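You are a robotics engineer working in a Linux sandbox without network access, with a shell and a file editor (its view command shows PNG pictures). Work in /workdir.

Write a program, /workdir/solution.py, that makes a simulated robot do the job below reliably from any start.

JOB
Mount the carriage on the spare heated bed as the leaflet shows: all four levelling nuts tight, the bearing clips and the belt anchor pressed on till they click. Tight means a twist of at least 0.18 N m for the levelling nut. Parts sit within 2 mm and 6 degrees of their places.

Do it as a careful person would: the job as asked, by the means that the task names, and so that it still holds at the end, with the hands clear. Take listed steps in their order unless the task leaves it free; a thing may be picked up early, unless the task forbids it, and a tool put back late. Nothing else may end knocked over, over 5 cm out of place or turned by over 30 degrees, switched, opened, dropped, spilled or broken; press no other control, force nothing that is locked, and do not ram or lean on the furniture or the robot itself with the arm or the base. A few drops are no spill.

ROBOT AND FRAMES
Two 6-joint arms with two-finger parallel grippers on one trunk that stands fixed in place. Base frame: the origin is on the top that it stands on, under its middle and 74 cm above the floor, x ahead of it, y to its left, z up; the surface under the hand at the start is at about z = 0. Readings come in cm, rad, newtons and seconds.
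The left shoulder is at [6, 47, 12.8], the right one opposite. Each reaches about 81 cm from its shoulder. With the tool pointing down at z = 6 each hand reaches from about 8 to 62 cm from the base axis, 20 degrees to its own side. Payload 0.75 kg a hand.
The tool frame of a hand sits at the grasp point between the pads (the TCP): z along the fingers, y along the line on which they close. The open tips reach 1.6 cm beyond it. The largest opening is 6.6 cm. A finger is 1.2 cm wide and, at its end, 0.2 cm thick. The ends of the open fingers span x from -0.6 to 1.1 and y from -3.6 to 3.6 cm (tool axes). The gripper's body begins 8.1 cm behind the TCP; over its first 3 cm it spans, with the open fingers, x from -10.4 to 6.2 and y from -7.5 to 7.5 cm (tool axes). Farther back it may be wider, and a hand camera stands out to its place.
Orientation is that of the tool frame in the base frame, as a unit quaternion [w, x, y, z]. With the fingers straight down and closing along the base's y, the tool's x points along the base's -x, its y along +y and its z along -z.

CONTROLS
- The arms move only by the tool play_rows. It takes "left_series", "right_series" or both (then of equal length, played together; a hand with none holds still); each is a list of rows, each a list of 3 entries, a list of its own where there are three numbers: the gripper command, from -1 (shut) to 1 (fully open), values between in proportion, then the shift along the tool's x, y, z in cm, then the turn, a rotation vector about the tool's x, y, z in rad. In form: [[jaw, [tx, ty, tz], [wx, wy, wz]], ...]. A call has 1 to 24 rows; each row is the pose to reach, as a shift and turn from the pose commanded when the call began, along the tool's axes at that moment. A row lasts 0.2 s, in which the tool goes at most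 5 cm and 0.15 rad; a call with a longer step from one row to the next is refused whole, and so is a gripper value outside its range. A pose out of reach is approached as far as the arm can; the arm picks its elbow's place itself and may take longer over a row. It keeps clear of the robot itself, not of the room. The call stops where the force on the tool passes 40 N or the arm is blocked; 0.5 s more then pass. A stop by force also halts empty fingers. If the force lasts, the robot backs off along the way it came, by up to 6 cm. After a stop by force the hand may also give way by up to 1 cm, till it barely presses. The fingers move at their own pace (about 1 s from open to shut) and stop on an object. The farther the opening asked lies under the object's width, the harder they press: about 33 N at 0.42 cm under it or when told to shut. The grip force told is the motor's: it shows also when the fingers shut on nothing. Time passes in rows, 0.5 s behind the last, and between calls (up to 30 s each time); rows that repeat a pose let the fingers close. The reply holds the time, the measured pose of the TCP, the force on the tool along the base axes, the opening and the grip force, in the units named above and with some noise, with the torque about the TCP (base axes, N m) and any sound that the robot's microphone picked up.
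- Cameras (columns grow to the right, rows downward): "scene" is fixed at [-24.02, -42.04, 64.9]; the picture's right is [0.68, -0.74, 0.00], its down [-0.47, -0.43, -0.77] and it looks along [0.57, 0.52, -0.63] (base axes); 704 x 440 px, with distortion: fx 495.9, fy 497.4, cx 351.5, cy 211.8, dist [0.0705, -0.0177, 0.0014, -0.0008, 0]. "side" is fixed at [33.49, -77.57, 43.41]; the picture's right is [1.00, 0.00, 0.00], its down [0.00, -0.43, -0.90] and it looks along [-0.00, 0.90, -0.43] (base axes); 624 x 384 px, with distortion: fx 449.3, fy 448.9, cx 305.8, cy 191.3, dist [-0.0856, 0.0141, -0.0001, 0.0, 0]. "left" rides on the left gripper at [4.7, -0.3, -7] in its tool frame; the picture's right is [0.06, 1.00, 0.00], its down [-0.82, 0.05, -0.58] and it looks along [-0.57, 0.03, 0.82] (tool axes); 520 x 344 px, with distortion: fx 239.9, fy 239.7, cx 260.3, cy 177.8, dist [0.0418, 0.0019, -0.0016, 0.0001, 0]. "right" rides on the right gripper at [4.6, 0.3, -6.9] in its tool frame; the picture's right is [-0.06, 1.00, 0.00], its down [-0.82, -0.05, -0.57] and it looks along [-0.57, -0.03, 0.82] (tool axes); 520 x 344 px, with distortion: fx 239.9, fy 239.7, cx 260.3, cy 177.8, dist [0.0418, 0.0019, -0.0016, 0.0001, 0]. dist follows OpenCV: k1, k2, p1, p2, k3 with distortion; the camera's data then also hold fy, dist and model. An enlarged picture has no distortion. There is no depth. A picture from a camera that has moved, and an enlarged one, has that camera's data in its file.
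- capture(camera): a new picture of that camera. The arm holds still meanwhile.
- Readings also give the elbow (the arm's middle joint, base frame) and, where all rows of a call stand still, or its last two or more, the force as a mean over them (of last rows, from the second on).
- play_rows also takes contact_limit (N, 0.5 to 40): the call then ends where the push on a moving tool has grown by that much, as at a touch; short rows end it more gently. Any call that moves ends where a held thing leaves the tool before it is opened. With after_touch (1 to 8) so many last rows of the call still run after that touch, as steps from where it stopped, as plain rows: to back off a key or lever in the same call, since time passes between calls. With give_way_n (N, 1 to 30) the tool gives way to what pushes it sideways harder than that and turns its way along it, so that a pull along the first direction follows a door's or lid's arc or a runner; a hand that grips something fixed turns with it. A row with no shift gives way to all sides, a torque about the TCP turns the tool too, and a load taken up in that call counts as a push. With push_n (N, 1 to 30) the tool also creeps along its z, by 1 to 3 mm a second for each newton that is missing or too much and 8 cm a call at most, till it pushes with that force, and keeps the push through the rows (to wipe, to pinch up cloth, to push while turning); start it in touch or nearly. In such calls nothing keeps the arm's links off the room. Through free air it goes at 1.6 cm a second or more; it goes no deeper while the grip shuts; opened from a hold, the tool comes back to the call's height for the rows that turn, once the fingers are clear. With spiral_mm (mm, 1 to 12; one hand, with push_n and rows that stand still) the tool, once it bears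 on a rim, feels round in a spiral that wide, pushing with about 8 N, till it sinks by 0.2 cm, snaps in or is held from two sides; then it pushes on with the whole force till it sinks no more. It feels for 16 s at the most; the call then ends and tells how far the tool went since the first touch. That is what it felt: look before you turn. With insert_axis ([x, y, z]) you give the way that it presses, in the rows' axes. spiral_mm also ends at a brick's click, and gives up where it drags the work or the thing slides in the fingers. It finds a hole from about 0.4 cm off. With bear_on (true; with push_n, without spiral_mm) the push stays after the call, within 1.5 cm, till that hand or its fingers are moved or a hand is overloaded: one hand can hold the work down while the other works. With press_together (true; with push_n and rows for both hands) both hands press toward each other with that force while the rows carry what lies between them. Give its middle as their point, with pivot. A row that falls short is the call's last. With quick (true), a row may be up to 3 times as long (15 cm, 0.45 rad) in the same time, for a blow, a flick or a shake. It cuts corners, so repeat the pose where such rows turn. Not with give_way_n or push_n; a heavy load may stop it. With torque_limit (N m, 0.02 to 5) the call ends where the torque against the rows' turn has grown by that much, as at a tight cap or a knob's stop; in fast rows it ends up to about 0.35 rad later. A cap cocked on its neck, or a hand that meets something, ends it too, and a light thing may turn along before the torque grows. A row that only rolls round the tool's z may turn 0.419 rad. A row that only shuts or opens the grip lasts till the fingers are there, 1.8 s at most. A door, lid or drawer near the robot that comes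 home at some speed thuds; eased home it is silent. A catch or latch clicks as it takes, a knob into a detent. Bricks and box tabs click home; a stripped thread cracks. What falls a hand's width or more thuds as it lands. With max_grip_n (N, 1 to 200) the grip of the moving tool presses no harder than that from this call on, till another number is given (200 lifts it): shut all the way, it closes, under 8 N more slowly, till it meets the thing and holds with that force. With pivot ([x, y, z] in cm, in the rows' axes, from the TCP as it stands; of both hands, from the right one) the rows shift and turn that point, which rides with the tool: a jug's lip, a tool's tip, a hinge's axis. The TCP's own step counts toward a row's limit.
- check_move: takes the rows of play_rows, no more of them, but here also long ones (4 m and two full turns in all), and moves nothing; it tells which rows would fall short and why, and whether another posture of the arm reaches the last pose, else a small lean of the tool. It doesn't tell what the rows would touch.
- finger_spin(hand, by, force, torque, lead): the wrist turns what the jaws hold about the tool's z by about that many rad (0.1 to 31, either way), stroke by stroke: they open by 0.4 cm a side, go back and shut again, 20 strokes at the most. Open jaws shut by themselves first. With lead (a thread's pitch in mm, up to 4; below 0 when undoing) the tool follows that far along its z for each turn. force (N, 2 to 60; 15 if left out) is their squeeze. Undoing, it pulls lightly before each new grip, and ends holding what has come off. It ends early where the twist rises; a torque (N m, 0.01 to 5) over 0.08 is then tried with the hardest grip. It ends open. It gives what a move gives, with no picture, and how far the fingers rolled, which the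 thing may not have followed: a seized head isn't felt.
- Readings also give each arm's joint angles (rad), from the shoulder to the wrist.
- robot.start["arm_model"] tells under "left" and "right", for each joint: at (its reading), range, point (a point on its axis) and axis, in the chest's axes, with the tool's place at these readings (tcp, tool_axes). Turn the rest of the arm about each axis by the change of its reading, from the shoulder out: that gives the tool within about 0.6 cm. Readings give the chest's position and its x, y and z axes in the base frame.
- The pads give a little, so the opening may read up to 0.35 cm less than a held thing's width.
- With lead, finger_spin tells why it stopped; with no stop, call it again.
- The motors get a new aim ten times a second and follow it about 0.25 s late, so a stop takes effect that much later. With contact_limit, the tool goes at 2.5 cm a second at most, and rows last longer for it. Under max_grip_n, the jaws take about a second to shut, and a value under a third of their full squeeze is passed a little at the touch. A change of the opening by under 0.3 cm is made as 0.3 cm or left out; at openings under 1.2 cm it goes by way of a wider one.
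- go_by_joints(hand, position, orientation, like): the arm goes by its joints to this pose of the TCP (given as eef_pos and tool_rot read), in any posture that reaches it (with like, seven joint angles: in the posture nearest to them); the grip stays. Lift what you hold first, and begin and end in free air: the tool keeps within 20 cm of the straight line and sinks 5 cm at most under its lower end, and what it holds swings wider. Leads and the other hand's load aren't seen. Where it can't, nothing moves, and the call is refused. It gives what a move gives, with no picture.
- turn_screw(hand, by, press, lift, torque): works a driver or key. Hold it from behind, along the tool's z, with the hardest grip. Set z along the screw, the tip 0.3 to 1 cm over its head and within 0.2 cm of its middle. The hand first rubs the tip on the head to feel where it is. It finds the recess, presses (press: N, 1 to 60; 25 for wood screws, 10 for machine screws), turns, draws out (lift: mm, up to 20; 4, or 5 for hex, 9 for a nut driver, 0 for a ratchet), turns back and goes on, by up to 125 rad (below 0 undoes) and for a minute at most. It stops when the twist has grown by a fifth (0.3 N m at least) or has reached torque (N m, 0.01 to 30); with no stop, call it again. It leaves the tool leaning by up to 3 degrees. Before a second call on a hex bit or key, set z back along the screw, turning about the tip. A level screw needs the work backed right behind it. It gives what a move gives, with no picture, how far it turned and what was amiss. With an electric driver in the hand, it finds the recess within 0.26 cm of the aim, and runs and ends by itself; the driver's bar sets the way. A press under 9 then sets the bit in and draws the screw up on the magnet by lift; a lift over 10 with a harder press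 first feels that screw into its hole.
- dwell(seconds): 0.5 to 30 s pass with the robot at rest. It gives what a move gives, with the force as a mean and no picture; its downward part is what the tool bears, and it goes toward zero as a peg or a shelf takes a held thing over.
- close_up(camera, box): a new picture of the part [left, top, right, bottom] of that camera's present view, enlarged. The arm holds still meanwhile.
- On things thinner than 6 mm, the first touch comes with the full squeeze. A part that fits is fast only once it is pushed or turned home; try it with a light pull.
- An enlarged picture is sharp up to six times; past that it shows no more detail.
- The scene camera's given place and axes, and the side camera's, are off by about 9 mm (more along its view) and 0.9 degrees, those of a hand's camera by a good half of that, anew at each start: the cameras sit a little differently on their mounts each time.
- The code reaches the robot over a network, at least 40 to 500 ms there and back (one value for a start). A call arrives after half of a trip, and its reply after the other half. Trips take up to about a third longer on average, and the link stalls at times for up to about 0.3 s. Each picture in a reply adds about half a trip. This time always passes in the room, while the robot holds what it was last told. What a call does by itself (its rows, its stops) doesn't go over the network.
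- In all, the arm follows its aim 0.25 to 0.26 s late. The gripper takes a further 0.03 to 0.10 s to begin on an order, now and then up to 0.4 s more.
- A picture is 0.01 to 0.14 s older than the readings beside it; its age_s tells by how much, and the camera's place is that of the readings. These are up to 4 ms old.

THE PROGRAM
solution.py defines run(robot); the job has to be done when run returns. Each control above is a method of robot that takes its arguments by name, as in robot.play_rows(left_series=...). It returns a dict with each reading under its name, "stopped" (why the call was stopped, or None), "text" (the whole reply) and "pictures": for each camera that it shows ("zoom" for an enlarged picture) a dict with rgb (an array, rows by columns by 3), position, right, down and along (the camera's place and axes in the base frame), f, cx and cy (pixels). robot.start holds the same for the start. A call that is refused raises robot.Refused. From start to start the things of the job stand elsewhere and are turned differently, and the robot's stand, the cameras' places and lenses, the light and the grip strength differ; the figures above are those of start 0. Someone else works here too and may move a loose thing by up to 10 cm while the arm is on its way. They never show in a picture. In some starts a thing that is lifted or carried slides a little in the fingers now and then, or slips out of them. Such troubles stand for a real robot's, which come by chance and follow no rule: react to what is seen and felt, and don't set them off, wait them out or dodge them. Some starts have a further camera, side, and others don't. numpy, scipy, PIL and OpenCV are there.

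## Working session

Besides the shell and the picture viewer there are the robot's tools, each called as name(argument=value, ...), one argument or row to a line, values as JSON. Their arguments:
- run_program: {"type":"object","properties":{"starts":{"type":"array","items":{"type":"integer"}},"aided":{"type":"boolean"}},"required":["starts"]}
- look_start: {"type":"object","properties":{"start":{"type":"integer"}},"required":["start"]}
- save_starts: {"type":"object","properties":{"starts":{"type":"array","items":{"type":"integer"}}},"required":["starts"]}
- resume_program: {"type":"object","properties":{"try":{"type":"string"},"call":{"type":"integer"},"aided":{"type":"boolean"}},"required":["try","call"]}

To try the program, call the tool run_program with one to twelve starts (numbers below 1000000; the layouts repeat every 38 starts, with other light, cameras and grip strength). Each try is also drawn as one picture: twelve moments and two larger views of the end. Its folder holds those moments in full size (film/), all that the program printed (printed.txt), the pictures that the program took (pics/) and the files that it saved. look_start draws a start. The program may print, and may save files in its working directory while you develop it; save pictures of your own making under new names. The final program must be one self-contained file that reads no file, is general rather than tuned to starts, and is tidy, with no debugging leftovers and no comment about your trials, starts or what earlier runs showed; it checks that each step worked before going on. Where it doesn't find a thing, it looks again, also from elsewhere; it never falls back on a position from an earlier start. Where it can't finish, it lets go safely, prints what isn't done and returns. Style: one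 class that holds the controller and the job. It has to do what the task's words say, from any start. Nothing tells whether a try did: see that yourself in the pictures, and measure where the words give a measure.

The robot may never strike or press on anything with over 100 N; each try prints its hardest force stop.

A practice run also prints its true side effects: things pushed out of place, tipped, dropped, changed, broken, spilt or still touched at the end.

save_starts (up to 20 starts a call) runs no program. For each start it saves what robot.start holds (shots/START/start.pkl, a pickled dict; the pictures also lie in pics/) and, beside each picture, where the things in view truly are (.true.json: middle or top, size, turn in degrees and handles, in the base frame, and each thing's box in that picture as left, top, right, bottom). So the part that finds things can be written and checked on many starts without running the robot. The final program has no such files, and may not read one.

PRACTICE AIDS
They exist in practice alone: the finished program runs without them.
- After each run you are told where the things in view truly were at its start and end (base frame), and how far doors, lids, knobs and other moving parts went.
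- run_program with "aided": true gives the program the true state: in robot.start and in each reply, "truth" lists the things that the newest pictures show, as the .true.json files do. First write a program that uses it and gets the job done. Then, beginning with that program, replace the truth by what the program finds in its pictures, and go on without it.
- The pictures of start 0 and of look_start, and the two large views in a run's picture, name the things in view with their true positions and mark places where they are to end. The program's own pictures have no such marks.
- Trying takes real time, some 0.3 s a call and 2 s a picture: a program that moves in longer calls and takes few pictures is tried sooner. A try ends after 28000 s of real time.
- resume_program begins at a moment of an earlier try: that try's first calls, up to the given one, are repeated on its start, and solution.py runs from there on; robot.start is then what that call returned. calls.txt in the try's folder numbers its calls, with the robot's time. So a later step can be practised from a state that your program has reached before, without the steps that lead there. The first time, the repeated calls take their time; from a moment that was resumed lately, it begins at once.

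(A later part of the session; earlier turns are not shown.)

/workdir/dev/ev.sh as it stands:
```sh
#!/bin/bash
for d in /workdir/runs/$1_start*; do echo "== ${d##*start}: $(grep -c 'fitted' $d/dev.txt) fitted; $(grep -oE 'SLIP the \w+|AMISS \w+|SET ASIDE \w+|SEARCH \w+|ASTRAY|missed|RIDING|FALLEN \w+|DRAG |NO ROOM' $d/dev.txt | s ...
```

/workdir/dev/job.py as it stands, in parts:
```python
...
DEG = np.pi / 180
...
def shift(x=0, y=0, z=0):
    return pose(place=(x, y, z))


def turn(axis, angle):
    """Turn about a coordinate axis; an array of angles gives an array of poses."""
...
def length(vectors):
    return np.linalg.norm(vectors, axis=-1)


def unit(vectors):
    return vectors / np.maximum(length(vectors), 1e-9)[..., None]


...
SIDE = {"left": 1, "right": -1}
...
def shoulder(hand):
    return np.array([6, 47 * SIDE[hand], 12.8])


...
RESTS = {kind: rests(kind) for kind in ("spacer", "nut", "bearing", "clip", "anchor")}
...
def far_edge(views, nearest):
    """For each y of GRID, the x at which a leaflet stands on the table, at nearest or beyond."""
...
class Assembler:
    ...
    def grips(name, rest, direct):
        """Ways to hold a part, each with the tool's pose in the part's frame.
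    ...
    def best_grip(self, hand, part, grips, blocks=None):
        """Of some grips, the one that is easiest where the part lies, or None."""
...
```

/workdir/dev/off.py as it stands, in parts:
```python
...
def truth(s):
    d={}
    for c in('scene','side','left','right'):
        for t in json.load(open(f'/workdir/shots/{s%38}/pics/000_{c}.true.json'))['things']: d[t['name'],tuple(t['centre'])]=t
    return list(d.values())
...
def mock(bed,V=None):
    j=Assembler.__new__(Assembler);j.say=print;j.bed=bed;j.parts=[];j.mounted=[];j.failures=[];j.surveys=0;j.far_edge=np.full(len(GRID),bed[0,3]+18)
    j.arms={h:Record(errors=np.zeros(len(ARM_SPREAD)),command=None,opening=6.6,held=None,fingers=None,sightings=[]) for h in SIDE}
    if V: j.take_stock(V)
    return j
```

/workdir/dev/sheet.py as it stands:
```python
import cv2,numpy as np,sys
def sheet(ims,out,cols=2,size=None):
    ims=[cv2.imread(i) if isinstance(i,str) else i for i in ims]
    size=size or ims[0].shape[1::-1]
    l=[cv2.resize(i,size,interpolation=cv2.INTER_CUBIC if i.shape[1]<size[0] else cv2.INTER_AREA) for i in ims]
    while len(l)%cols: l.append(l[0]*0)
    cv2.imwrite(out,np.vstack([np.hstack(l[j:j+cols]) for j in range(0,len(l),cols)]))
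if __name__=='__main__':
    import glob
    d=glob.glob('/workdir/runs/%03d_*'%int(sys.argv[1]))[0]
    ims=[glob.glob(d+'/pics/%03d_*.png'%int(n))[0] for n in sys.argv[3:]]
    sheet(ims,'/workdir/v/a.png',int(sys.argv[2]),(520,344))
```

run_program(
  starts=[290,291,292,293,294,295,296,297,298,299,300,301],
)

```text
start 290: the program ran to its end; ended at 2844 s after 1658 calls; force stops 0; side effects: none; picture: runs/060_start290/film.png
truly, at the start (base frame, cm): bed carriage middle [33.2, 36.3, 1.8], turned -82.0 degrees; silicone spacer middle [45.5, -6.3, 0.9], turned 44.0 degrees; linear bearing middle [10.1, -5.9, 0.7], turned 12.0 degrees; silicone spacer middle [20.1, -36.6, 0.9], turned 151.0 degrees; linear bearing middle [48.5, -10.7, 0.7], turned 72.0 degrees; silicone spacer middle [15.1, 5.0, 0.9], turned -147.0 degrees; linear bearing middle [16.8, -2.6, 0.7], turned 53.0 degrees; silicone spacer middle [41.6, -27.0, 0.9], turned 49.0 degrees; linear bearing middle [19.9, -9.1, 0.7], turned -36.0 degrees; levelling nut middle [62.7, -25.8, 0.5], turned -1.0 degrees; levelling nut middle [46.9, -19.9, 0.5], turned -113.0 degrees; levelling nut middle [46.8, -27.3, 0.5], turned -66.0 degrees; levelling nut middle [19.4, -17.7, 0.5], turned 119.0 degrees; bearing clip middle [49.5, 2.4, 1.0], turned 9.0 degrees; bearing clip middle [47.6, 18.3, 1.0], turned -169.0 degrees; bearing clip middle [60.4, -30.5, 1.0], turned 150.0 degrees
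truly, at the end (base frame, cm): bed carriage middle [34.7, 8.1, 3.5], turned -90.0 degrees; silicone spacer middle [42.2, 18.0, 2.0], turned -9.0 degrees; linear bearing middle [31.3, 13.3, 4.0], turned -90.0 degrees; silicone spacer middle [27.2, -2.0, 2.0], turned 174.0 degrees; linear bearing middle [38.1, 13.3, 4.0], turned 90.0 degrees; silicone spacer middle [27.2, 18.0, 2.0], turned -158.0 degrees; linear bearing middle [38.1, 2.9, 4.0], turned -90.0 degrees; silicone spacer middle [42.2, -2.0, 2.0], turned 113.0 degrees; linear bearing middle [31.3, 2.8, 4.0], turned -90.0 degrees; levelling nut middle [42.2, 18.0, 3.8], turned 135.0 degrees; levelling nut middle [27.2, -2.0, 3.8], turned -153.0 degrees; levelling nut middle [42.2, -2.0, 3.8], turned -50.0 degrees; levelling nut middle [27.2, 18.0, 3.8], turned -48.0 degrees; bearing clip middle [38.1, 13.3, 4.3], turned -90.0 degrees; bearing clip middle [31.3, 2.9, 4.3], turned -90.0 degrees; bearing clip middle [31.3, 13.3, 4.3], turned 90.0 degrees
press None stops None

start 291: the program ran to its end; ended at 2344 s after 1573 calls; force stops 0; side effects: none; picture: runs/060_start291/film.png
truly, at the start (base frame, cm): bed carriage middle [29.8, 36.0, 1.7], turned 41.0 degrees; silicone spacer middle [51.5, -11.6, 0.9], turned -169.0 degrees; linear bearing middle [15.9, -12.2, 0.7], turned -88.0 degrees; silicone spacer middle [31.4, -30.4, 0.9], turned -53.0 degrees; linear bearing middle [48.6, -26.6, 0.7], turned -70.0 degrees; silicone spacer middle [48.3, 5.5, 0.9], turned 93.0 degrees; linear bearing middle [36.4, -22.2, 1.1], turned -87.0 degrees; silicone spacer middle [35.3, -31.0, 0.9], turned -62.0 degrees; linear bearing middle [19.1, 0.2, 0.7], turned -65.0 degrees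; levelling nut middle [27.9, -15.8, 0.5], turned 95.0 degrees; levelling nut middle [18.2, -24.5, 0.5], turned -49.0 degrees; levelling nut middle [24.6, -21.7, 0.5], turned -91.0 degrees; levelling nut middle [55.0, -24.0, 0.5], turned 35.0 degrees; bearing clip middle [53.5, 3.4, 1.0], turned 31.0 degrees; bearing clip middle [21.4, -7.7, 1.0], turned 33.0 degrees; bearing clip middle [48.6, -4.7, 1.0], turned 31.0 degrees
truly, at the end (base frame, cm): bed carriage middle [34.7, 8.1, 3.5], turned -90.0 degrees; silicone spacer middle [42.3, 18.0, 2.0], turned 171.0 degrees; linear bearing middle [31.3, 13.4, 4.0], turned -90.0 degrees; silicone spacer middle [27.2, -2.0, 2.0], turned -14.0 degrees; linear bearing middle [38.1, 13.3, 4.0], turned -91.0 degrees; silicone spacer middle [27.2, 18.1, 2.0], turned 118.0 degrees; linear bearing middle [31.3, 2.9, 4.0], turned -90.0 degrees; silicone spacer middle [42.2, -2.0, 2.0], turned -18.0 degrees; linear bearing middle [38.0, 2.9, 4.0], turned 90.0 degrees; levelling nut middle [27.2, -1.9, 3.8], turned 63.0 degrees; levelling nut middle [42.2, -1.9, 3.8], turned -75.0 degrees; levelling nut middle [42.2, 18.1, 3.8], turned -133.0 degrees; levelling nut middle [27.2, 18.1, 3.8], turned 94.0 degrees; bearing clip middle [38.1, 13.3, 4.3], turned -90.0 degrees; bearing clip middle [38.1, 2.9, 4.3], turned -90.0 degrees; bearing clip middle [31.3, 2.9, 4.3], turned -90.0 degrees
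press None stops None

start 292: the program ran to its end; ended at 2604 s after 1502 calls; force stops 0; side effects: none; picture: runs/060_start292/film.png
truly, at the start (base frame, cm): bed carriage middle [26.4, 35.7, 1.6], turned -23.0 degrees; silicone spacer middle [29.1, -31.7, 0.9], turned -117.0 degrees; linear bearing middle [58.8, -20.0, 0.7], turned -83.0 degrees; silicone spacer middle [51.0, -18.3, 0.9], turned -8.0 degrees; linear bearing middle [54.3, 7.4, 0.7], turned 70.0 degrees; silicone spacer middle [28.6, -15.4, 0.9], turned -12.0 degrees; linear bearing middle [14.5, -10.3, 0.7], turned 112.0 degrees; silicone spacer middle [50.8, -9.7, 0.9], turned -154.0 degrees; linear bearing middle [24.9, -28.1, 0.7], turned -133.0 degrees; levelling nut middle [17.4, 2.4, 0.5], turned -145.0 degrees; levelling nut middle [24.0, -22.6, 0.5], turned -18.0 degrees; levelling nut middle [56.9, -11.7, 0.5], turned 16.0 degrees; levelling nut middle [20.3, -12.3, 0.5], turned 71.0 degrees; bearing clip middle [14.5, 14.8, 1.0], turned 96.0 degrees; bearing clip middle [52.4, -4.2, 1.0], turned -30.0 degrees; bearing clip middle [43.6, -28.8, 1.0], turned -92.0 degrees
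truly, at the end (base frame, cm): bed carriage middle [34.7, 8.1, 3.5], turned -90.0 degrees; silicone spacer middle [42.2, 18.0, 2.0], turned -97.0 degrees; linear bearing middle [31.2, 2.9, 4.0], turned -90.0 degrees; silicone spacer middle [27.3, -2.0, 2.0], turned 38.0 degrees; linear bearing middle [38.0, 13.3, 4.0], turned 90.0 degrees; silicone spacer middle [27.3, 18.0, 2.0], turned 68.0 degrees; linear bearing middle [31.2, 13.3, 4.0], turned 90.0 degrees; silicone spacer middle [42.2, -2.0, 2.0], turned -116.0 degrees; linear bearing middle [38.0, 2.9, 4.0], turned 90.0 degrees; levelling nut middle [42.2, -2.0, 3.8], turned -161.0 degrees; levelling nut middle [27.2, -2.0, 3.8], turned -51.0 degrees; levelling nut middle [42.2, 18.0, 3.8], turned 0.0 degrees; levelling nut middle [27.2, 18.0, 3.8], turned 77.0 degrees; bearing clip middle [38.1, 2.9, 4.3], turned -90.0 degrees; bearing clip middle [38.1, 13.3, 4.3], turned -90.0 degrees; bearing clip middle [31.3, 13.3, 4.3], turned 90.0 degrees
press None stops None

start 293: the program ran to its end; ended at 3148 s after 1992 calls; force stops 0; side effects: none; picture: runs/060_start293/film.png
truly, at the start (base frame, cm): bed carriage middle [38.9, 36.0, 1.9], turned 86.0 degrees; silicone spacer middle [14.6, -22.4, 0.9], turned 178.0 degrees; linear bearing middle [19.8, 13.0, 0.7], turned 47.0 degrees; silicone spacer middle [57.5, -16.5, 0.9], turned -154.0 degrees; linear bearing middle [23.5, -26.9, 0.7], turned -87.0 degrees; silicone spacer middle [21.1, 3.6, 0.9], turned 142.0 degrees; linear bearing middle [41.2, -20.3, 0.7], turned -106.0 degrees; silicone spacer middle [42.7, -13.5, 0.9], turned 94.0 degrees; linear bearing middle [13.1, 3.4, 0.7], turned 2.0 degrees; levelling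 nut middle [12.3, 8.3, 0.5], turned -18.0 degrees; levelling nut middle [55.6, -11.5, 0.5], turned 127.0 degrees; levelling nut middle [30.9, -24.1, 0.5], turned 73.0 degrees; levelling nut middle [49.8, -7.1, 0.5], turned 85.0 degrees; bearing clip middle [20.2, -19.2, 1.0], turned -172.0 degrees; bearing clip middle [37.1, -32.4, 1.0], turned -30.0 degrees; bearing clip middle [58.8, -20.9, 1.0], turned 94.0 degrees
truly, at the end (base frame, cm): bed carriage middle [34.8, 8.0, 3.5], turned 90.0 degrees; silicone spacer middle [27.3, -1.9, 2.0], turned 172.0 degrees; linear bearing middle [38.2, 2.8, 4.0], turned -91.0 degrees; silicone spacer middle [42.2, 18.0, 2.0], turned -144.0 degrees; linear bearing middle [38.1, 13.3, 4.0], turned 90.0 degrees; silicone spacer middle [42.2, -1.9, 2.0], turned 143.0 degrees; linear bearing middle [31.3, 2.9, 4.0], turned -90.0 degrees; silicone spacer middle [27.3, 18.0, 2.0], turned 159.0 degrees; linear bearing middle [31.3, 13.3, 4.0], turned -90.0 degrees; levelling nut middle [27.2, 18.1, 3.8], turned -14.0 degrees; levelling nut middle [42.2, 18.1, 3.8], turned 63.0 degrees; levelling nut middle [42.2, -1.9, 3.8], turned 57.0 degrees; levelling nut middle [27.2, -1.9, 3.8], turned 73.0 degrees; bearing clip middle [31.3, 2.9, 4.3], turned 90.0 degrees; bearing clip middle [31.4, 13.3, 4.3], turned 90.0 degrees; bearing clip middle [38.2, 13.2, 4.3], turned 89.0 degrees
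press None stops None

start 294: the program ran to its end; ended at 2717 s after 1469 calls; force stops 1, the hardest at 40 N; side effects: none; picture: runs/060_start294/film.png
truly, at the start (base frame, cm): bed carriage middle [26.8, 42.1, 1.9], turned -117.0 degrees; silicone spacer middle [37.2, -27.3, 0.9], turned -59.0 degrees; linear bearing middle [44.1, 16.6, 0.7], turned 81.0 degrees; silicone spacer middle [14.9, -0.7, 0.9], turned 40.0 degrees; linear bearing middle [48.1, 3.5, 0.7], turned -91.0 degrees; silicone spacer middle [11.9, 17.3, 0.9], turned -33.0 degrees; linear bearing middle [26.0, -26.9, 0.7], turned 58.0 degrees; silicone spacer middle [6.4, 5.6, 0.9], turned -139.0 degrees; linear bearing middle [44.8, -1.5, 0.7], turned -151.0 degrees; levelling nut middle [44.4, -24.7, 0.5], turned -167.0 degrees; levelling nut middle [6.6, -11.4, 0.5], turned 72.0 degrees; levelling nut middle [45.3, -8.4, 0.5], turned 95.0 degrees; levelling nut middle [36.9, -5.8, 0.5], turned -40.0 degrees; bearing clip middle [43.5, 6.8, 1.0], turned 113.0 degrees; bearing clip middle [11.5, 5.9, 1.0], turned 52.0 degrees; bearing clip middle [55.1, -14.8, 1.0], turned -46.0 degrees
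truly, at the end (base frame, cm): bed carriage middle [29.7, 13.1, 3.5], turned -90.0 degrees; silicone spacer middle [37.3, 3.1, 2.0], turned -14.0 degrees; linear bearing middle [33.0, 7.9, 4.0], turned -90.0 degrees; silicone spacer middle [22.2, 3.1, 2.0], turned 37.0 degrees; linear bearing middle [33.0, 18.4, 4.0], turned 89.0 degrees; silicone spacer middle [22.2, 23.0, 2.0], turned -26.0 degrees; linear bearing middle [26.2, 18.4, 4.0], turned -90.0 degrees; silicone spacer middle [37.2, 23.1, 2.0], turned 174.0 degrees; linear bearing middle [26.3, 8.0, 4.0], turned -90.0 degrees; levelling nut middle [37.3, 3.1, 3.8], turned -163.0 degrees; levelling nut middle [22.2, 23.1, 3.8], turned 47.0 degrees; levelling nut middle [22.3, 3.1, 3.8], turned 57.0 degrees; levelling nut middle [37.2, 23.1, 3.8], turned -127.0 degrees; bearing clip middle [26.3, 18.3, 4.3], turned 90.0 degrees; bearing clip middle [33.1, 7.9, 4.3], turned -90.0 degrees; bearing clip middle [33.1, 18.3, 4.3], turned -90.0 degrees
press None stops 1, the hardest at 40 N

start 295: the program ran to its end; ended at 2246 s after 1453 calls; force stops 0; side effects: none; picture: runs/060_start295/film.png
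truly, at the start (base frame, cm): bed carriage middle [30.4, 49.6, 1.9], turned 128.0 degrees; silicone spacer middle [25.3, -9.7, 0.9], turned -164.0 degrees; linear bearing middle [12.9, -5.6, 0.7], turned -131.0 degrees; silicone spacer middle [19.0, 12.5, 0.9], turned 117.0 degrees; linear bearing middle [55.5, -13.3, 0.7], turned -62.0 degrees; silicone spacer middle [51.8, -1.4, 0.9], turned -125.0 degrees; linear bearing middle [8.4, 0.8, 0.7], turned -75.0 degrees; silicone spacer middle [46.8, 11.1, 0.9], turned 85.0 degrees; linear bearing middle [46.8, -19.5, 0.7], turned -149.0 degrees; levelling nut middle [19.6, -9.5, 0.5], turned -90.0 degrees; levelling nut middle [19.9, 6.8, 0.5], turned 172.0 degrees; levelling nut middle [51.4, 15.7, 0.5], turned 161.0 degrees; levelling nut middle [50.5, 4.8, 0.5], turned -114.0 degrees; bearing clip middle [62.4, -10.5, 1.0], turned 48.0 degrees; bearing clip middle [45.9, -7.5, 1.0], turned 66.0 degrees; bearing clip middle [26.2, -0.1, 1.0], turned 102.0 degrees
truly, at the end (base frame, cm): bed carriage middle [34.7, 18.1, 3.5], turned 90.0 degrees; silicone spacer middle [27.2, 8.0, 2.0], turned -158.0 degrees; linear bearing middle [38.0, 12.9, 4.0], turned 90.0 degrees; silicone spacer middle [42.3, 8.0, 2.0], turned -52.0 degrees; linear bearing middle [31.3, 12.9, 4.0], turned 90.0 degrees; silicone spacer middle [42.3, 28.0, 2.0], turned 8.0 degrees; linear bearing middle [38.0, 23.3, 4.0], turned -90.0 degrees; silicone spacer middle [27.3, 28.0, 2.0], turned 34.0 degrees; linear bearing middle [31.2, 23.3, 4.0], turned -90.0 degrees; levelling nut middle [27.2, 8.0, 3.8], turned -135.0 degrees; levelling nut middle [42.2, 8.0, 3.8], turned -51.0 degrees; levelling nut middle [27.2, 28.0, 3.8], turned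 172.0 degrees; levelling nut middle [42.2, 28.0, 3.8], turned 143.0 degrees; bearing clip middle [38.1, 23.3, 4.3], turned -90.0 degrees; bearing clip middle [31.3, 12.9, 4.3], turned -90.0 degrees; bearing clip middle [38.1, 12.9, 4.3], turned -90.0 degrees
press None stops None

start 296: the program ran to its end; ended at 2161 s after 1438 calls; force stops 0; side effects: none; picture: runs/060_start296/film.png
truly, at the start (base frame, cm): bed carriage middle [34.6, 50.3, 1.8], turned -34.0 degrees; silicone spacer middle [12.6, -0.6, 0.9], turned -17.0 degrees; linear bearing middle [57.2, -5.2, 0.7], turned 19.0 degrees; silicone spacer middle [36.3, -7.7, 0.9], turned -144.0 degrees; linear bearing middle [39.1, -0.2, 0.7], turned 32.0 degrees; silicone spacer middle [21.8, -0.7, 0.9], turned 83.0 degrees; linear bearing middle [4.1, -8.9, 0.7], turned 144.0 degrees; silicone spacer middle [45.1, -19.4, 0.9], turned -47.0 degrees; linear bearing middle [14.2, -16.2, 0.7], turned -158.0 degrees; levelling nut middle [9.4, 13.7, 0.5], turned 159.0 degrees; levelling nut middle [44.5, -2.1, 0.5], turned 47.0 degrees; levelling nut middle [43.6, 29.7, 0.5], turned 97.0 degrees; levelling nut middle [37.0, -16.8, 0.5], turned -123.0 degrees; bearing clip middle [16.5, 20.3, 1.0], turned 34.0 degrees; bearing clip middle [46.9, 8.9, 1.0], turned 108.0 degrees; bearing clip middle [54.3, -13.8, 1.0], turned -84.0 degrees
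truly, at the end (base frame, cm): bed carriage middle [29.7, 18.1, 3.5], turned -90.0 degrees; silicone spacer middle [22.3, 28.0, 2.0], turned -20.0 degrees; linear bearing middle [33.0, 23.4, 4.0], turned 90.0 degrees; silicone spacer middle [37.3, 28.0, 2.0], turned 173.0 degrees; linear bearing middle [33.1, 12.9, 4.0], turned -90.0 degrees; silicone spacer middle [37.2, 8.0, 2.0], turned -98.0 degrees; linear bearing middle [26.2, 13.0, 4.1], turned 90.0 degrees; silicone spacer middle [22.2, 8.0, 2.0], turned 7.0 degrees; linear bearing middle [26.2, 23.4, 4.0], turned -90.0 degrees; levelling nut middle [22.2, 28.0, 3.8], turned 163.0 degrees; levelling nut middle [37.2, 28.0, 3.8], turned -53.0 degrees; levelling nut middle [37.2, 8.0, 3.8], turned -175.0 degrees; levelling nut middle [22.2, 8.0, 3.8], turned -125.0 degrees; bearing clip middle [33.1, 12.9, 4.3], turned -90.0 degrees; bearing clip middle [26.3, 23.3, 4.3], turned -90.0 degrees; bearing clip middle [33.1, 23.3, 4.3], turned -90.0 degrees
press None stops None

start 297: the program ran to its end; ended at 2961 s after 1693 calls; force stops 1, the hardest at 40 N; side effects: none; picture: runs/060_start297/film.png
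truly, at the start (base frame, cm): bed carriage middle [31.6, 41.3, 1.8], turned -141.0 degrees; silicone spacer middle [27.9, -31.8, 0.9], turned 103.0 degrees; linear bearing middle [48.6, 5.2, 0.7], turned -73.0 degrees; silicone spacer middle [4.2, -16.2, 0.9], turned -32.0 degrees; linear bearing middle [43.4, -7.6, 0.7], turned -47.0 degrees; silicone spacer middle [57.6, -23.1, 0.9], turned -150.0 degrees; linear bearing middle [45.9, -22.6, 0.7], turned -38.0 degrees; silicone spacer middle [18.7, -22.6, 0.9], turned 8.0 degrees; linear bearing middle [35.0, -32.9, 0.7], turned -92.0 degrees; levelling nut middle [53.1, 19.3, 0.5], turned -89.0 degrees; levelling nut middle [45.0, -15.4, 0.5], turned -125.0 degrees; levelling nut middle [28.5, -26.3, 0.5], turned -33.0 degrees; levelling nut middle [17.6, -9.8, 0.5], turned -82.0 degrees; bearing clip middle [33.2, -6.3, 1.0], turned -112.0 degrees; bearing clip middle [53.8, -10.5, 1.0], turned 133.0 degrees; bearing clip middle [29.9, -16.9, 1.0], turned 136.0 degrees
truly, at the end (base frame, cm): bed carriage middle [34.7, 8.1, 3.5], turned 90.0 degrees; silicone spacer middle [27.2, -2.0, 2.0], turned 128.0 degrees; linear bearing middle [31.3, 13.3, 4.0], turned -90.0 degrees; silicone spacer middle [27.3, 18.0, 2.0], turned 5.0 degrees; linear bearing middle [31.2, 2.9, 4.0], turned -90.0 degrees; silicone spacer middle [42.3, 18.0, 2.0], turned 141.0 degrees; linear bearing middle [38.1, 2.9, 4.0], turned -90.0 degrees; silicone spacer middle [42.2, -1.9, 2.0], turned 8.0 degrees; linear bearing middle [38.1, 13.3, 4.0], turned -90.0 degrees; levelling nut middle [27.2, 18.1, 3.8], turned -137.0 degrees; levelling nut middle [27.2, -1.9, 3.8], turned -137.0 degrees; levelling nut middle [42.2, -1.9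, 3.8], turned -63.0 degrees; levelling nut middle [42.2, 18.1, 3.8], turned -174.0 degrees; bearing clip middle [38.1, 2.9, 4.3], turned 90.0 degrees; bearing clip middle [31.3, 13.3, 4.3], turned -90.0 degrees; bearing clip middle [38.1, 13.3, 4.3], turned 89.0 degrees
press None stops 1, the hardest at 40 N

start 298: the program ran to its end; ended at 2405 s after 1577 calls; force stops 0; side effects: none; picture: runs/060_start298/film.png
truly, at the start (base frame, cm): bed carriage middle [31.0, 40.6, 1.8], turned -84.0 degrees; silicone spacer middle [41.9, -29.3, 0.9], turned -96.0 degrees; linear bearing middle [51.4, 15.9, 0.7], turned -76.0 degrees; silicone spacer middle [51.3, -2.1, 0.9], turned -71.0 degrees; linear bearing middle [14.5, -9.8, 0.7], turned -138.0 degrees; silicone spacer middle [29.4, -14.4, 0.9], turned -95.0 degrees; linear bearing middle [24.0, -7.2, 0.7], turned -2.0 degrees; silicone spacer middle [43.7, -23.2, 0.9], turned 60.0 degrees; linear bearing middle [41.0, -7.8, 0.7], turned -19.0 degrees; levelling nut middle [48.1, -7.0, 0.5], turned 56.0 degrees; levelling nut middle [11.5, -18.4, 0.5], turned -5.0 degrees; levelling nut middle [60.4, -23.2, 0.5], turned 76.0 degrees; levelling nut middle [19.7, -21.1, 0.5], turned -173.0 degrees; bearing clip middle [49.8, 7.3, 1.0], turned 121.0 degrees; bearing clip middle [21.0, -2.1, 1.0], turned -169.0 degrees; bearing clip middle [9.1, -1.0, 1.0], turned -74.0 degrees
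truly, at the end (base frame, cm): bed carriage middle [34.7, 8.1, 3.5], turned -90.0 degrees; silicone spacer middle [27.2, -2.0, 2.0], turned -54.0 degrees; linear bearing middle [31.3, 13.4, 4.0], turned -90.0 degrees; silicone spacer middle [42.2, 18.0, 2.0], turned -87.0 degrees; linear bearing middle [38.1, 3.0, 4.0], turned 90.0 degrees; silicone spacer middle [27.2, 18.1, 2.0], turned -81.0 degrees; linear bearing middle [38.1, 13.3, 4.0], turned 90.0 degrees; silicone spacer middle [42.2, -2.0, 2.0], turned 114.0 degrees; linear bearing middle [31.3, 3.0, 4.0], turned 90.0 degrees; levelling nut middle [27.2, -1.9, 3.8], turned 40.0 degrees; levelling nut middle [27.2, 18.1, 3.8], turned 7.0 degrees; levelling nut middle [42.2, 18.1, 3.8], turned 45.0 degrees; levelling nut middle [42.2, -1.9, 3.8], turned 179.0 degrees; bearing clip middle [38.1, 13.3, 4.3], turned -90.0 degrees; bearing clip middle [31.3, 13.3, 4.3], turned -90.0 degrees; bearing clip middle [31.3, 2.9, 4.3], turned -90.0 degrees
press None stops None

start 299: the program ran to its end; ended at 2329 s after 1541 calls; force stops 1, the hardest at 40 N; side effects: none; picture: runs/060_start299/film.png
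truly, at the start (base frame, cm): bed carriage middle [31.5, 39.3, 1.8], turned 88.0 degrees; silicone spacer middle [31.4, -28.8, 0.9], turned 15.0 degrees; linear bearing middle [25.6, -24.9, 0.7], turned 38.0 degrees; silicone spacer middle [44.3, -13.6, 0.9], turned 177.0 degrees; linear bearing middle [20.1, -21.0, 0.7], turned -43.0 degrees; silicone spacer middle [21.7, 5.2, 0.9], turned -92.0 degrees; linear bearing middle [15.5, -1.1, 0.7], turned -134.0 degrees; silicone spacer middle [43.8, -8.6, 0.9], turned -12.0 degrees; linear bearing middle [11.8, -29.0, 0.7], turned 137.0 degrees; levelling nut middle [52.4, -14.4, 0.5], turned 66.0 degrees; levelling nut middle [50.9, -5.3, 0.5], turned 9.0 degrees; levelling nut middle [51.4, 2.1, 0.5], turned -32.0 degrees; levelling nut middle [47.9, 21.9, 0.5], turned -84.0 degrees; bearing clip middle [48.8, 14.4, 1.0], turned 162.0 degrees; bearing clip middle [48.4, 7.8, 1.0], turned 31.0 degrees; bearing clip middle [20.3, -26.6, 1.0], turned 107.0 degrees
truly, at the end (base frame, cm): bed carriage middle [34.7, 8.1, 3.5], turned -90.0 degrees; silicone spacer middle [27.2, -2.0, 2.0], turned 38.0 degrees; linear bearing middle [31.3, 13.3, 4.0], turned 90.0 degrees; silicone spacer middle [42.2, 18.0, 2.0], turned 139.0 degrees; linear bearing middle [38.0, 13.4, 4.0], turned -90.0 degrees; silicone spacer middle [27.3, 18.0, 2.0], turned -83.0 degrees; linear bearing middle [38.1, 2.9, 4.0], turned 90.0 degrees; silicone spacer middle [42.3, -1.9, 2.0], turned 8.0 degrees; linear bearing middle [31.3, 2.9, 4.0], turned 90.0 degrees; levelling nut middle [42.3, -1.9, 3.8], turned 63.0 degrees; levelling nut middle [27.3, -2.0, 3.8], turned -28.0 degrees; levelling nut middle [42.2, 18.1, 3.8], turned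 -148.0 degrees; levelling nut middle [27.2, 18.0, 3.8], turned -140.0 degrees; bearing clip middle [38.1, 2.9, 4.3], turned 90.0 degrees; bearing clip middle [31.3, 13.3, 4.3], turned -90.0 degrees; bearing clip middle [31.3, 2.9, 4.3], turned 90.0 degrees
press None stops 1, the hardest at 40 N

start 300: the program ran to its end; ended at 2945 s after 1646 calls; force stops 0; side effects: none; picture: runs/060_start300/film.png
truly, at the start (base frame, cm): bed carriage middle [27.7, 36.6, 1.6], turned 157.0 degrees; silicone spacer middle [16.4, -2.2, 0.9], turned -54.0 degrees; linear bearing middle [52.4, 11.4, 0.7], turned -38.0 degrees; silicone spacer middle [41.7, -7.6, 0.9], turned 22.0 degrees; linear bearing middle [50.7, -10.0, 0.7], turned 63.0 degrees; silicone spacer middle [14.3, -15.6, 0.9], turned 31.0 degrees; linear bearing middle [44.8, -21.1, 0.7], turned 6.0 degrees; silicone spacer middle [49.0, -28.8, 0.9], turned 106.0 degrees; linear bearing middle [23.5, -7.9, 0.7], turned -44.0 degrees; levelling nut middle [12.9, -23.7, 0.5], turned 169.0 degrees; levelling nut middle [50.0, 4.8, 0.5], turned -48.0 degrees; levelling nut middle [52.1, -18.5, 0.5], turned -157.0 degrees; levelling nut middle [50.0, -4.4, 0.5], turned 175.0 degrees; bearing clip middle [16.7, 10.4, 1.0], turned -17.0 degrees; bearing clip middle [48.2, 16.9, 1.0], turned -161.0 degrees; bearing clip middle [28.4, -20.4, 1.0], turned -135.0 degrees
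truly, at the end (base frame, cm): bed carriage middle [34.7, 8.1, 3.5], turned 90.0 degrees; silicone spacer middle [27.3, 18.0, 2.0], turned -38.0 degrees; linear bearing middle [38.1, 13.3, 4.0], turned -90.0 degrees; linear bearing middle [31.3, 2.9, 4.0], turned 90.0 degrees; silicone spacer middle [42.3, -2.0, 2.0], turned 36.0 degrees; linear bearing middle [31.3, 13.3, 4.0], turned 90.0 degrees; silicone spacer middle [27.3, -2.1, 2.0], turned 127.0 degrees; linear bearing middle [38.1, 2.9, 4.0], turned -90.0 degrees; levelling nut middle [42.3, -1.9, 3.8], turned 121.0 degrees; levelling nut middle [42.2, 18.1, 3.8], turned -135.0 degrees; levelling nut middle [27.2, 18.0, 3.8], turned -130.0 degrees; levelling nut middle [27.3, -2.0, 3.8], turned 141.0 degrees; bearing clip middle [38.1, 2.9, 4.3], turned -90.0 degrees; bearing clip middle [31.3, 13.3, 4.3], turned -90.0 degrees; bearing clip middle [38.1, 13.3, 4.3], turned 90.0 degrees; bearing clip middle [31.3, 2.9, 4.3], turned -89.0 degrees
press None stops None

start 301: the program ran to its end; ended at 2718 s after 1839 calls; force stops 0; side effects: none; picture: runs/060_start301/film.png
truly, at the start (base frame, cm): bed carriage middle [32.6, 31.8, 1.8], turned 163.0 degrees; silicone spacer middle [44.0, -8.7, 0.9], turned -87.0 degrees; linear bearing middle [54.2, -34.1, 0.7], turned -106.0 degrees; silicone spacer middle [30.7, -10.9, 0.9], turned -121.0 degrees; linear bearing middle [16.5, 11.8, 0.7], turned -120.0 degrees; silicone spacer middle [28.3, -26.8, 0.9], turned -66.0 degrees; linear bearing middle [21.5, -32.4, 0.7], turned -130.0 degrees; silicone spacer middle [40.5, -21.3, 0.9], turned -82.0 degrees; linear bearing middle [61.3, -13.8, 0.7], turned 108.0 degrees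; levelling nut middle [56.9, -22.8, 0.5], turned 162.0 degrees; levelling nut middle [49.6, 8.3, 0.5], turned -63.0 degrees; levelling nut middle [48.7, -31.1, 0.5], turned -40.0 degrees; levelling nut middle [55.4, -16.1, 0.5], turned 47.0 degrees; bearing clip middle [48.2, -15.4, 1.0], turned -2.0 degrees; bearing clip middle [21.3, -3.6, 1.0], turned 70.0 degrees; bearing clip middle [26.3, -10.0, 1.0], turned 166.0 degrees
truly, at the end (base frame, cm): bed carriage middle [34.7, 8.1, 3.5], turned 90.0 degrees; silicone spacer middle [27.2, -2.0, 2.0], turned -57.0 degrees; linear bearing middle [31.2, 2.9, 4.0], turned -90.0 degrees; silicone spacer middle [27.2, 18.0, 2.0], turned -127.0 degrees; linear bearing middle [38.1, 2.9, 4.0], turned 90.0 degrees; silicone spacer middle [42.3, -1.9, 2.0], turned -22.0 degrees; linear bearing middle [31.2, 13.4, 4.0], turned -90.0 degrees; linear bearing middle [38.0, 13.3, 4.0], turned 90.0 degrees; levelling nut middle [42.2, -1.9, 3.8], turned -168.0 degrees; levelling nut middle [27.2, 18.1, 3.8], turned -89.0 degrees; levelling nut middle [27.2, -1.9, 3.8], turned -23.0 degrees; levelling nut middle [42.2, 18.1, 3.8], turned 28.0 degrees; bearing clip middle [31.3, 2.9, 4.3], turned -90.0 degrees; bearing clip middle [38.1, 2.9, 4.3], turned -90.0 degrees; bearing clip middle [31.3, 13.3, 4.3], turned -90.0 degrees; bearing clip middle [38.1, 13.3, 4.3], turned -90.0 degrees
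press None stops None
```

```bash
cd /workdir; dev/ev.sh 060; cp -r src src_060; grep -h tighten runs/060_start*/dev.txt | awk '{print $(NF-3)}' | sort -n | awk '{a[NR]=$1} END{print NR,a[1],a[2],a[3],a[int(NR/2)],a[NR]}'; grep -h tighten runs/060_start*/dev.txt | cut -c1-110 | head -20
```

```text
== 290: 18 fitted; 
== 291: 18 fitted; 
== 292: 18 fitted; 
== 293: 18 fitted;  2 SEARCH anchor 
== 294: 18 fitted;  1 FALLEN nut 1 SEARCH anchor 1 SLIP the nut 
== 295: 18 fitted; 
== 296: 18 fitted; 
== 297: 18 fitted;  3 SEARCH clip 1 SEARCH nut 
== 298: 18 fitted; 
== 299: 18 fitted; 
== 300: 18 fitted;  1 SEARCH nut 
== 301: 18 fitted;  1 SET ASIDE bearing 
66 0.05 0.05 0.05 0.39 0.47
[424 707s] tighten [ 0.03  0.04 -0.01  0.03  0.01  0.03  0.02  0.03  0.04  0.04] 0.06 0.010000000000000009 3.2
[556 917s] tighten [ 0.01  0.03  0.    0.03  0.02 -0.01 -0.03  0.01  0.03  0.05] 0.06 0.010999999999999899 3.2
[654 1066s] tighten [0.09 0.16 0.17 0.23 0.25 0.32] 0.37 0.028999999999999693 3.19 0.5527090728833013
[779 1310s] tighten [0.14 0.22 0.21 0.31 0.21 0.01] 0.05 0.005999999999999783 3.22 0.5391943162886323
[789 1324s] tighten [0.1  0.05 0.34] 0.4 0.029999999999999805 3.19 0.6037320587486401
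[936 1596s] tighten [ 0.06  0.19  0.17  0.26  0.25  0.26  0.17 -0.  ] 0.05 0.0039999999999997815 3.19 0.433810
[942 1604s] tighten [0.37] 0.42 0.03299999999999992 3.22 0.3767158000854267
[1114 1938s] tighten [0.08 0.06 0.17 0.19 0.28 0.2  0.09 0.16 0.36] 0.45 0.028999999999999915 3.19 0.416812456
[508 759s] tighten [0.08 0.12 0.17 0.22 0.31] 0.35 0.028999999999999915 3.22 0.5936207295698801
[676 1026s] tighten [0.14 0.14 0.19 0.27 0.16 0.07 0.18 0.32] 0.44 0.022999999999999687 3.18 0.495905696204178
[844 1286s] tighten [0.05 0.19 0.15 0.23 0.24 0.15 0.11 0.3  0.38] 0.43 0.03299999999999992 3.22 0.40654597055
[1017 1565s] tighten [0.15 0.15 0.2  0.3  0.31] 0.36 0.028000000000000025 3.29 0.43660665452816083
[516 890s] tighten [0.14 0.18 0.21 0.29 0.34] 0.36 0.03299999999999992 3.24 0.6702793250070673
[655 1149s] tighten [0.08 0.12 0.13 0.19 0.18 0.32] 0.39 0.026999999999999913 3.2 0.49405700483710024
[743 1292s] tighten [-0.02 -0.01 -0.   -0.02  0.05 -0.01  0.01  0.05  0.07  0.09] 0.1 0.014999999999999902 3.2
[813 1429s] tighten [0.16 0.24 0.28 0.36] 0.43 0.029999999999999805 3.28 0.46309585663503006
[980 1739s] tighten [0.06 0.13 0.16 0.11 0.13 0.28 0.36] 0.44 0.029999999999999583 3.2 0.5356099877978133
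[545 843s] tighten [ 0.01 -0.04  0.01  0.    0.    0.01 -0.02  0.02  0.    0.01] 0.05 0.006000000000000005 3.2
[664 1015s] tighten [-0.   -0.02  0.03 -0.02  0.    0.01  0.05  0.01 -0.03  0.04] 0.08 0.008000000000000007 3.
[748 1125s] tighten [ 0.01 -0.    0.03  0.03  0.03  0.01  0.06  0.06  0.1   0.1 ] 0.12 0.014999999999999902 3.
```

```bash
cd /workdir && for s in 293 297 300 294 301; do echo == $s; grep -m1 "('ca'" runs/060_start$s/dev.txt | cut -c1-520;  grep -v -E '^\S+ \S+   (trim|feel)|held |gauge' runs/060_start$s/dev.txt | grep -A1 -E 'SET ASIDE|SEARCH|SLIP|FALLEN' | cut -c1-120; done
```

```text
== 293
[75 162s] [35.15  8.11  1.1 ] [('ca', 39.1, 35.7), ('nu', 50.2, -6.9), ('nu', 12.4, 8.4), ('be', 19.9, 13.0), ('be', 13.0, 3.1), ('sp', 14.9, -22.2), ('nu', 31.3, -24.0), ('be', 23.8, -26.8), ('cl', 20.4, -19.0), ('sp', 43.1, -13.3), ('sp', 21.4, 3.9), ('be', 41.7, -20.1), ('cl', 37.4, -32.3), ('cl', 18.6, -0.6), ('nu', 56.1, -11.3), ('sp', 57.9, -16.4), ('cl', 59.3, -20.9), ('an', 67.6, -11.2)]
[1833 2839s] SEARCH anchor
[1889 2957s] SEARCH anchor
[1930 3042s] picked anchor [ 67.4  -11.14   0.08] [1.19 0.   2.48] 2.41 right (-45, 270) [0. 0. 0.] [-0.07  0.12 -0.13]
== 297
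[73 159s] [35.29  8.32  1.1 ] [('ca', 31.7, 41.2), ('nu', 53.1, 19.1), ('be', 48.5, 4.9), ('be', 59.6, 14.3), ('sp', 28.7, -31.5), ('sp', 19.4, -22.3), ('sp', 4.9, -15.9), ('an', 27.0, -7.6), ('nu', 29.2, -25.8), ('nu', 18.2, -9.5), ('be', 46.6, -22.3), ('be', 44.1, -7.2), ('cl', 30.5, -16.6), ('sp', 58.3, -22.8), ('nu', 45.7, -15.1), ('be', 35.8, -32.7), ('cl', 54.4, -10.2)]
[858 1467s] SEARCH nut
[906 1570s] picked nut [18.36 -9.7   0.21] [0.48 0.   1.93] 3.27 left (-10, 0) [0. 0. 0.] [ 0.29 -0.06 -0.03]
--
[1382 2378s] SEARCH clip
[1428 2474s] picked clip [ 47.   -30.27  -0.14] [0.41 0.   2.27] 2.75 right (0, 270) [0. 0. 0.] [ 0.09  0.06 -0.06]
--
[1484 2566s] SEARCH clip
[1539 2681s] SEARCH clip
[1580 2764s] picked clip [ 30.53 -16.55  -0.07] [0.15 0.   2.16] 2.75 right (0, 270) [0. 0. 0.] [-0.01 -0.18 -0.17]
== 300
[76 180s] [35.1   8.25  1.1 ] [('ca', 27.3, 36.0), ('nu', 49.2, 3.7), ('be', 51.8, 10.3), ('cl', 47.6, 16.0), ('sp', 16.8, -2.0), ('cl', 16.0, 10.2), ('sp', 14.9, -15.6), ('nu', 13.7, -23.7), ('cl', 29.1, -20.2), ('cl', 21.7, -14.2), ('an', 29.2, -8.6), ('sp', 42.2, -7.2), ('be', 45.5, -20.9), ('sp', 49.8, -28.5), ('nu', 52.8, -18.1), ('be', 51.2, -9.5), ('be', 24.1, -7.6), ('nu', 50.4, -3.9), ('nu', 50.2, 5.4)]
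[974 1752s] SEARCH nut
[1018 1855s] picked nut [50.33  5.33  0.13] [0.33 0.   2.16] 3.28 left (-10, 0) [0. 0. 0.] [-0.08  0.02  0.16]
== 294
[76 179s] [30.14 13.06  1.1 ] [('ca', 27.4, 42.5), ('be', 54.0, 22.6), ('be', 45.1, 17.2), ('cl', 44.5, 7.3), ('sp', 15.1, -0.5), ('cl', 12.3, 6.0), ('sp', 12.8, 17.6), ('sp', 7.4, 5.8), ('be', 10.5, 14.6), ('nu', 6.9, -11.1), ('be', 26.2, -27.0), ('be', 0.7, -6.5), ('cl', 15.0, -12.9), ('sp', 37.3, -27.3), ('nu', 44.6, -24.8), ('nu', 45.6, -8.4), ('nu', 37.2, -5.7), ('be', 45.4, -1.4), ('cl', 55.4, -14.9), ('be', 48.5, 3.7)]
[437 822s] SLIP the nut has slipped out of the left hand
[454 851s] FALLEN nut [8.44 6.52 2.32] [3.35 3.35 1.  ]
[474 890s] picked nut [23.66 21.5   3.5 ] [0.23 0.   1.81] 3.23 left (0, 0) [ 0.  0. -0.] [-0.03  0.08 -0.09]
--
[1399 2573s] SEARCH anchor
[1442 2671s] picked anchor [46.05 11.6   0.  ] [0.33 0.   2.62] 2.39 left (0, 270) [0. 0. 0.] [-0.08 -0.03  0.12]
== 301
[74 149s] [34.64  8.2   1.1 ] [('ca', 32.8, 32.5), ('nu', 50.3, 9.2), ('be', 17.2, 12.3), ('sp', 30.6, -10.6), ('sp', 28.2, -26.6), ('cl', 26.2, -9.7), ('cl', 15.5, -15.3), ('sp', 43.9, -8.4), ('sp', 40.4, -21.2), ('be', 21.5, -32.3), ('cl', 21.2, -3.3), ('nu', 56.9, -22.7), ('nu', 55.4, -15.9), ('nu', 48.6, -31.0), ('be', 54.3, -34.2), ('cl', 48.2, -15.2), ('an', 51.6, -23.0), ('be', 61.5, -13.6), ('be', 55.9, 4.9)]
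[1388 2069s] SET ASIDE bearing
[1413 2101s] picked bearing [15.99  0.01 -0.05] [0.5  0.   2.32] 2.28 right (0, 0) [0. 0. 0.] [0.01 0.11 0.07]
```

```bash
cd /workdir/dev && cat off.py | head -70; cat fs.py
```

```text
import sys,os,glob,pickle,json; os.chdir('/workdir'); sys.path.insert(0,'/workdir/dev')
from job import *
from sheet import sheet
np.set_printoptions(precision=2,suppress=True,linewidth=200)
def rundir(n,s=None): return glob.glob('/workdir/runs/%03d_start%s*'%(n,'' if s is None else s))[0] if s is None else '/workdir/runs/%03d_start%d'%(n,s)
def loadlog(n,s=None):
    d=rundir(n,s);L=pickle.load(open(d+'/log.pkl','rb'));F=sorted([f for f in glob.glob(d+'/pics/*.png') if not os.path.basename(f).startswith('000')],key=lambda f:int(os.path.basename(f).split('_')[0]))
    E=[e for e in L if e.get('r',{}).get('pictures')]
    for e,f in zip(E[::-1],F[::-1]): e['file']=f
    return L
def picture(d,e):
    (c,p),=e['r']['pictures'].items();p=dict(p);p['rgb']=cv2.imread(e['file'])[...,::-1];return p
def views(n,s=None,only=None):
    d=rundir(n,s);L=loadlog(n,s);out=[]
    for a,b in zip(L,L[1:]):
        if b.get('tag')=='look' and (only is None or b['n'] in only):
            v=make_view(picture(d,a),b['wood']);v.pose,v.tool,v.joints,v.n,v.hand,v.bed,v.width=b['pose'],b['tool'],b['joints'],b['n'],b['hand'],b['bed'],b['width']
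            hulls=[(hull+(0,b['width']/2,0))*(1,side,1) for hull in FINGER_HULLS for side in(-1,1)]
            v.free=1-silhouette(v,v.tool,hulls,3);out.append(v)
    return out
def show(v,k=1,mask=True):
    im=cv2.resize(v.image[...,::-1],None,fx=k,fy=k,interpolation=cv2.INTER_CUBIC).clip(0,255);im=(255*(im/255.)**.8).astype(np.uint8)
    if mask: cv2.drawContours(im,cv2.findContours(cv2.resize(v.free,None,fx=k,fy=k,interpolation=0),1,1)[0],-1,(255,255,0),1)
    return im
def dots(im,v,fit,k):
    if fit.count:
        r=edge_errors(v,fit.pose,fit.edges)
        for p,e in zip(project(v,fit.pose,fit.edges.points),r): cv2.circle(im,tuple(np.round(((p+.5)*k-.5)*16).astype(int)),16,(0,255,0) if abs(e)<max(1,v.focal[0]/500) else (255,0,255),-1,cv2.LINE_AA,4)
def hueim(v):
    hue_mask(v,'wood');c=np.array([(90,130,170),(120,0,255),(0,0,130),(0,255,255),(0,130,255),(255,0,0),(230,230,230),(0,0,0)],np.uint8)
    return c[v.hues]*v.free[...,None]
def truth(s):
    d={}
    for c in('scene','side','left','right'):
        for t in json.load(open(f'/workdir/shots/{s%38}/pics/000_{c}.true.json'))['things']: d[t['name'],tuple(t['centre'])]=t
    return list(d.values())
def fitsheet(n,s,calls,cols=2,k=1.5,out='/workdir/v/a.png',draw=True):
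    L=loadlog(n,s);ims=[]
    for v in views(n,s,calls):
        im=show(v,k,False)
        for e in L:
            if draw and e.get('tag')=='fit' and e['view']==v.n: dots(im,v,Record(**e),k)
        cv2.putText(im,'%d '%v.n+' '.join('%.2f/%d'%(e['score'],e['count']) for e in L if e.get('tag')=='fit' and e['view']==v.n)[:70],(5,20),0,.6,(255,255,255),2)
        ims.append(im)
    sheet(ims,out,cols)
def wire(im,v,frame,solids,k,col=(0,255,0)):
    for base,way,m in solids:
        for ring in (base,base+way):
            P=np.concatenate([np.linspace(a,b,6) for a,b in zip(ring,np.roll(ring,-1,0))])
            cv2.polylines(im,[np.round(((project(v,frame,P)+.5)*k-.5)*16).astype(np.int32)],True,col,1,cv2.LINE_AA,4)
def mock(bed,V=None):
    j=Assembler.__new__(Assembler);j.say=print;j.bed=bed;j.parts=[];j.mounted=[];j.failures=[];j.surveys=0;j.far_edge=np.full(len(GRID),bed[0,3]+18)
    j.arms={h:Record(errors=np.zeros(len(ARM_SPREAD)),command=None,opening=6.6,held=None,fingers=None,sightings=[]) for h in SIDE}
    if V: j.take_stock(V)
    return j
from off import *
a=sys.argv;n,s=int(a[1]),int(a[2]);calls=[int(x) for x in a[3].split(',')] if len(a)>3 else None
if calls is None: print([(e['n'],e['hand'][0]) for e in loadlog(n,s) if e.get('tag')=='look'])
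else: fitsheet(n,s,calls,int(a[4]) if len(a)>4 else 2,float(a[5]) if len(a)>5 else 1.3,draw=len(a)<7)
```

```bash
cd /workdir/dev && cat > reach.py <<'EOF'
from off import *
import time
j=mock(shift(35,8,1.1)@turn(Z,np.pi/2));j.far_edge[:]=90
P=[]
for s in range(38):
    for t in truth(s):
        if any(k in t['name'] for k in('spacer','bearing','nut','anchor')):
            c=np.array(t['centre']);P.append((min(length(c[:2]-shoulder(h)[:2]) for h in SIDE),t['name'],c[:2],s))
P.sort(key=lambda p:-p[0]);print(len(P));print([(round(p[0],1),p[1].split()[-1],p[2].round().tolist(),p[3]) for p in P[:14]])
for kind in ('anchor','clip','bearing','nut','spacer'):
    G=j.grips(kind,RESTS[kind][0],False)
    for d in (66,68,70,72,74):
        p=shoulder('right')[:2]+d*unit(np.array([61.4,36]))
        out=''
        for a in range(0,180,10) if not RESTS[kind][0].round else [0]:
            g=j.best_grip('right',Record(pose=shift(*p)@turn(Z,a*DEG)),G);out+='#' if g else '.'
        print(kind,d,out)
EOF
OMP_NUM_THREADS=1 python reach.py
```

```text
570
[(np.float64(68.1), 'clip', [67.0, -17.0], 22), (np.float64(67.8), 'spacer', [55.0, -0.0], 23), (np.float64(67.1), 'clip', [62.0, -11.0], 29), (np.float64(66.3), 'nut', [61.0, -10.0], 5), (np.float64(66.1), 'bearing', [57.0, -5.0], 30), (np.float64(65.6), 'nut', [52.0, -0.0], 15), (np.float64(65.5), 'bearing', [52.0, 1.0], 4), (np.float64(65.1), 'clip', [65.0, -19.0], 4), (np.float64(65.1), 'nut', [53.0, 2.0], 21), (np.float64(65.0), 'nut', [52.0, 1.0], 10), (np.float64(64.8), 'nut', [52.0, 1.0], 18), (np.float64(64.6), 'nut', [51.0, 0.0], 19), (np.float64(64.6), 'spacer', [52.0, -2.0], 29), (np.float64(64.5), 'bearing', [61.0, -14.0], 35)]
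anchor 66 ##################
anchor 68 ##################
anchor 70 ##################
anchor 72 ##################
anchor 74 ##################
clip 66 ##################
clip 68 ##################
clip 70 ##################
clip 72 ##################
clip 74 ##################
bearing 66 ##################
bearing 68 ##################
bearing 70 ##################
bearing 72 ##################
bearing 74 ##################
nut 66 #
nut 68 #
nut 70 #
nut 72 #
nut 74 #
spacer 66 #
spacer 68 #
spacer 70 #
spacer 72 #
spacer 74 #
```

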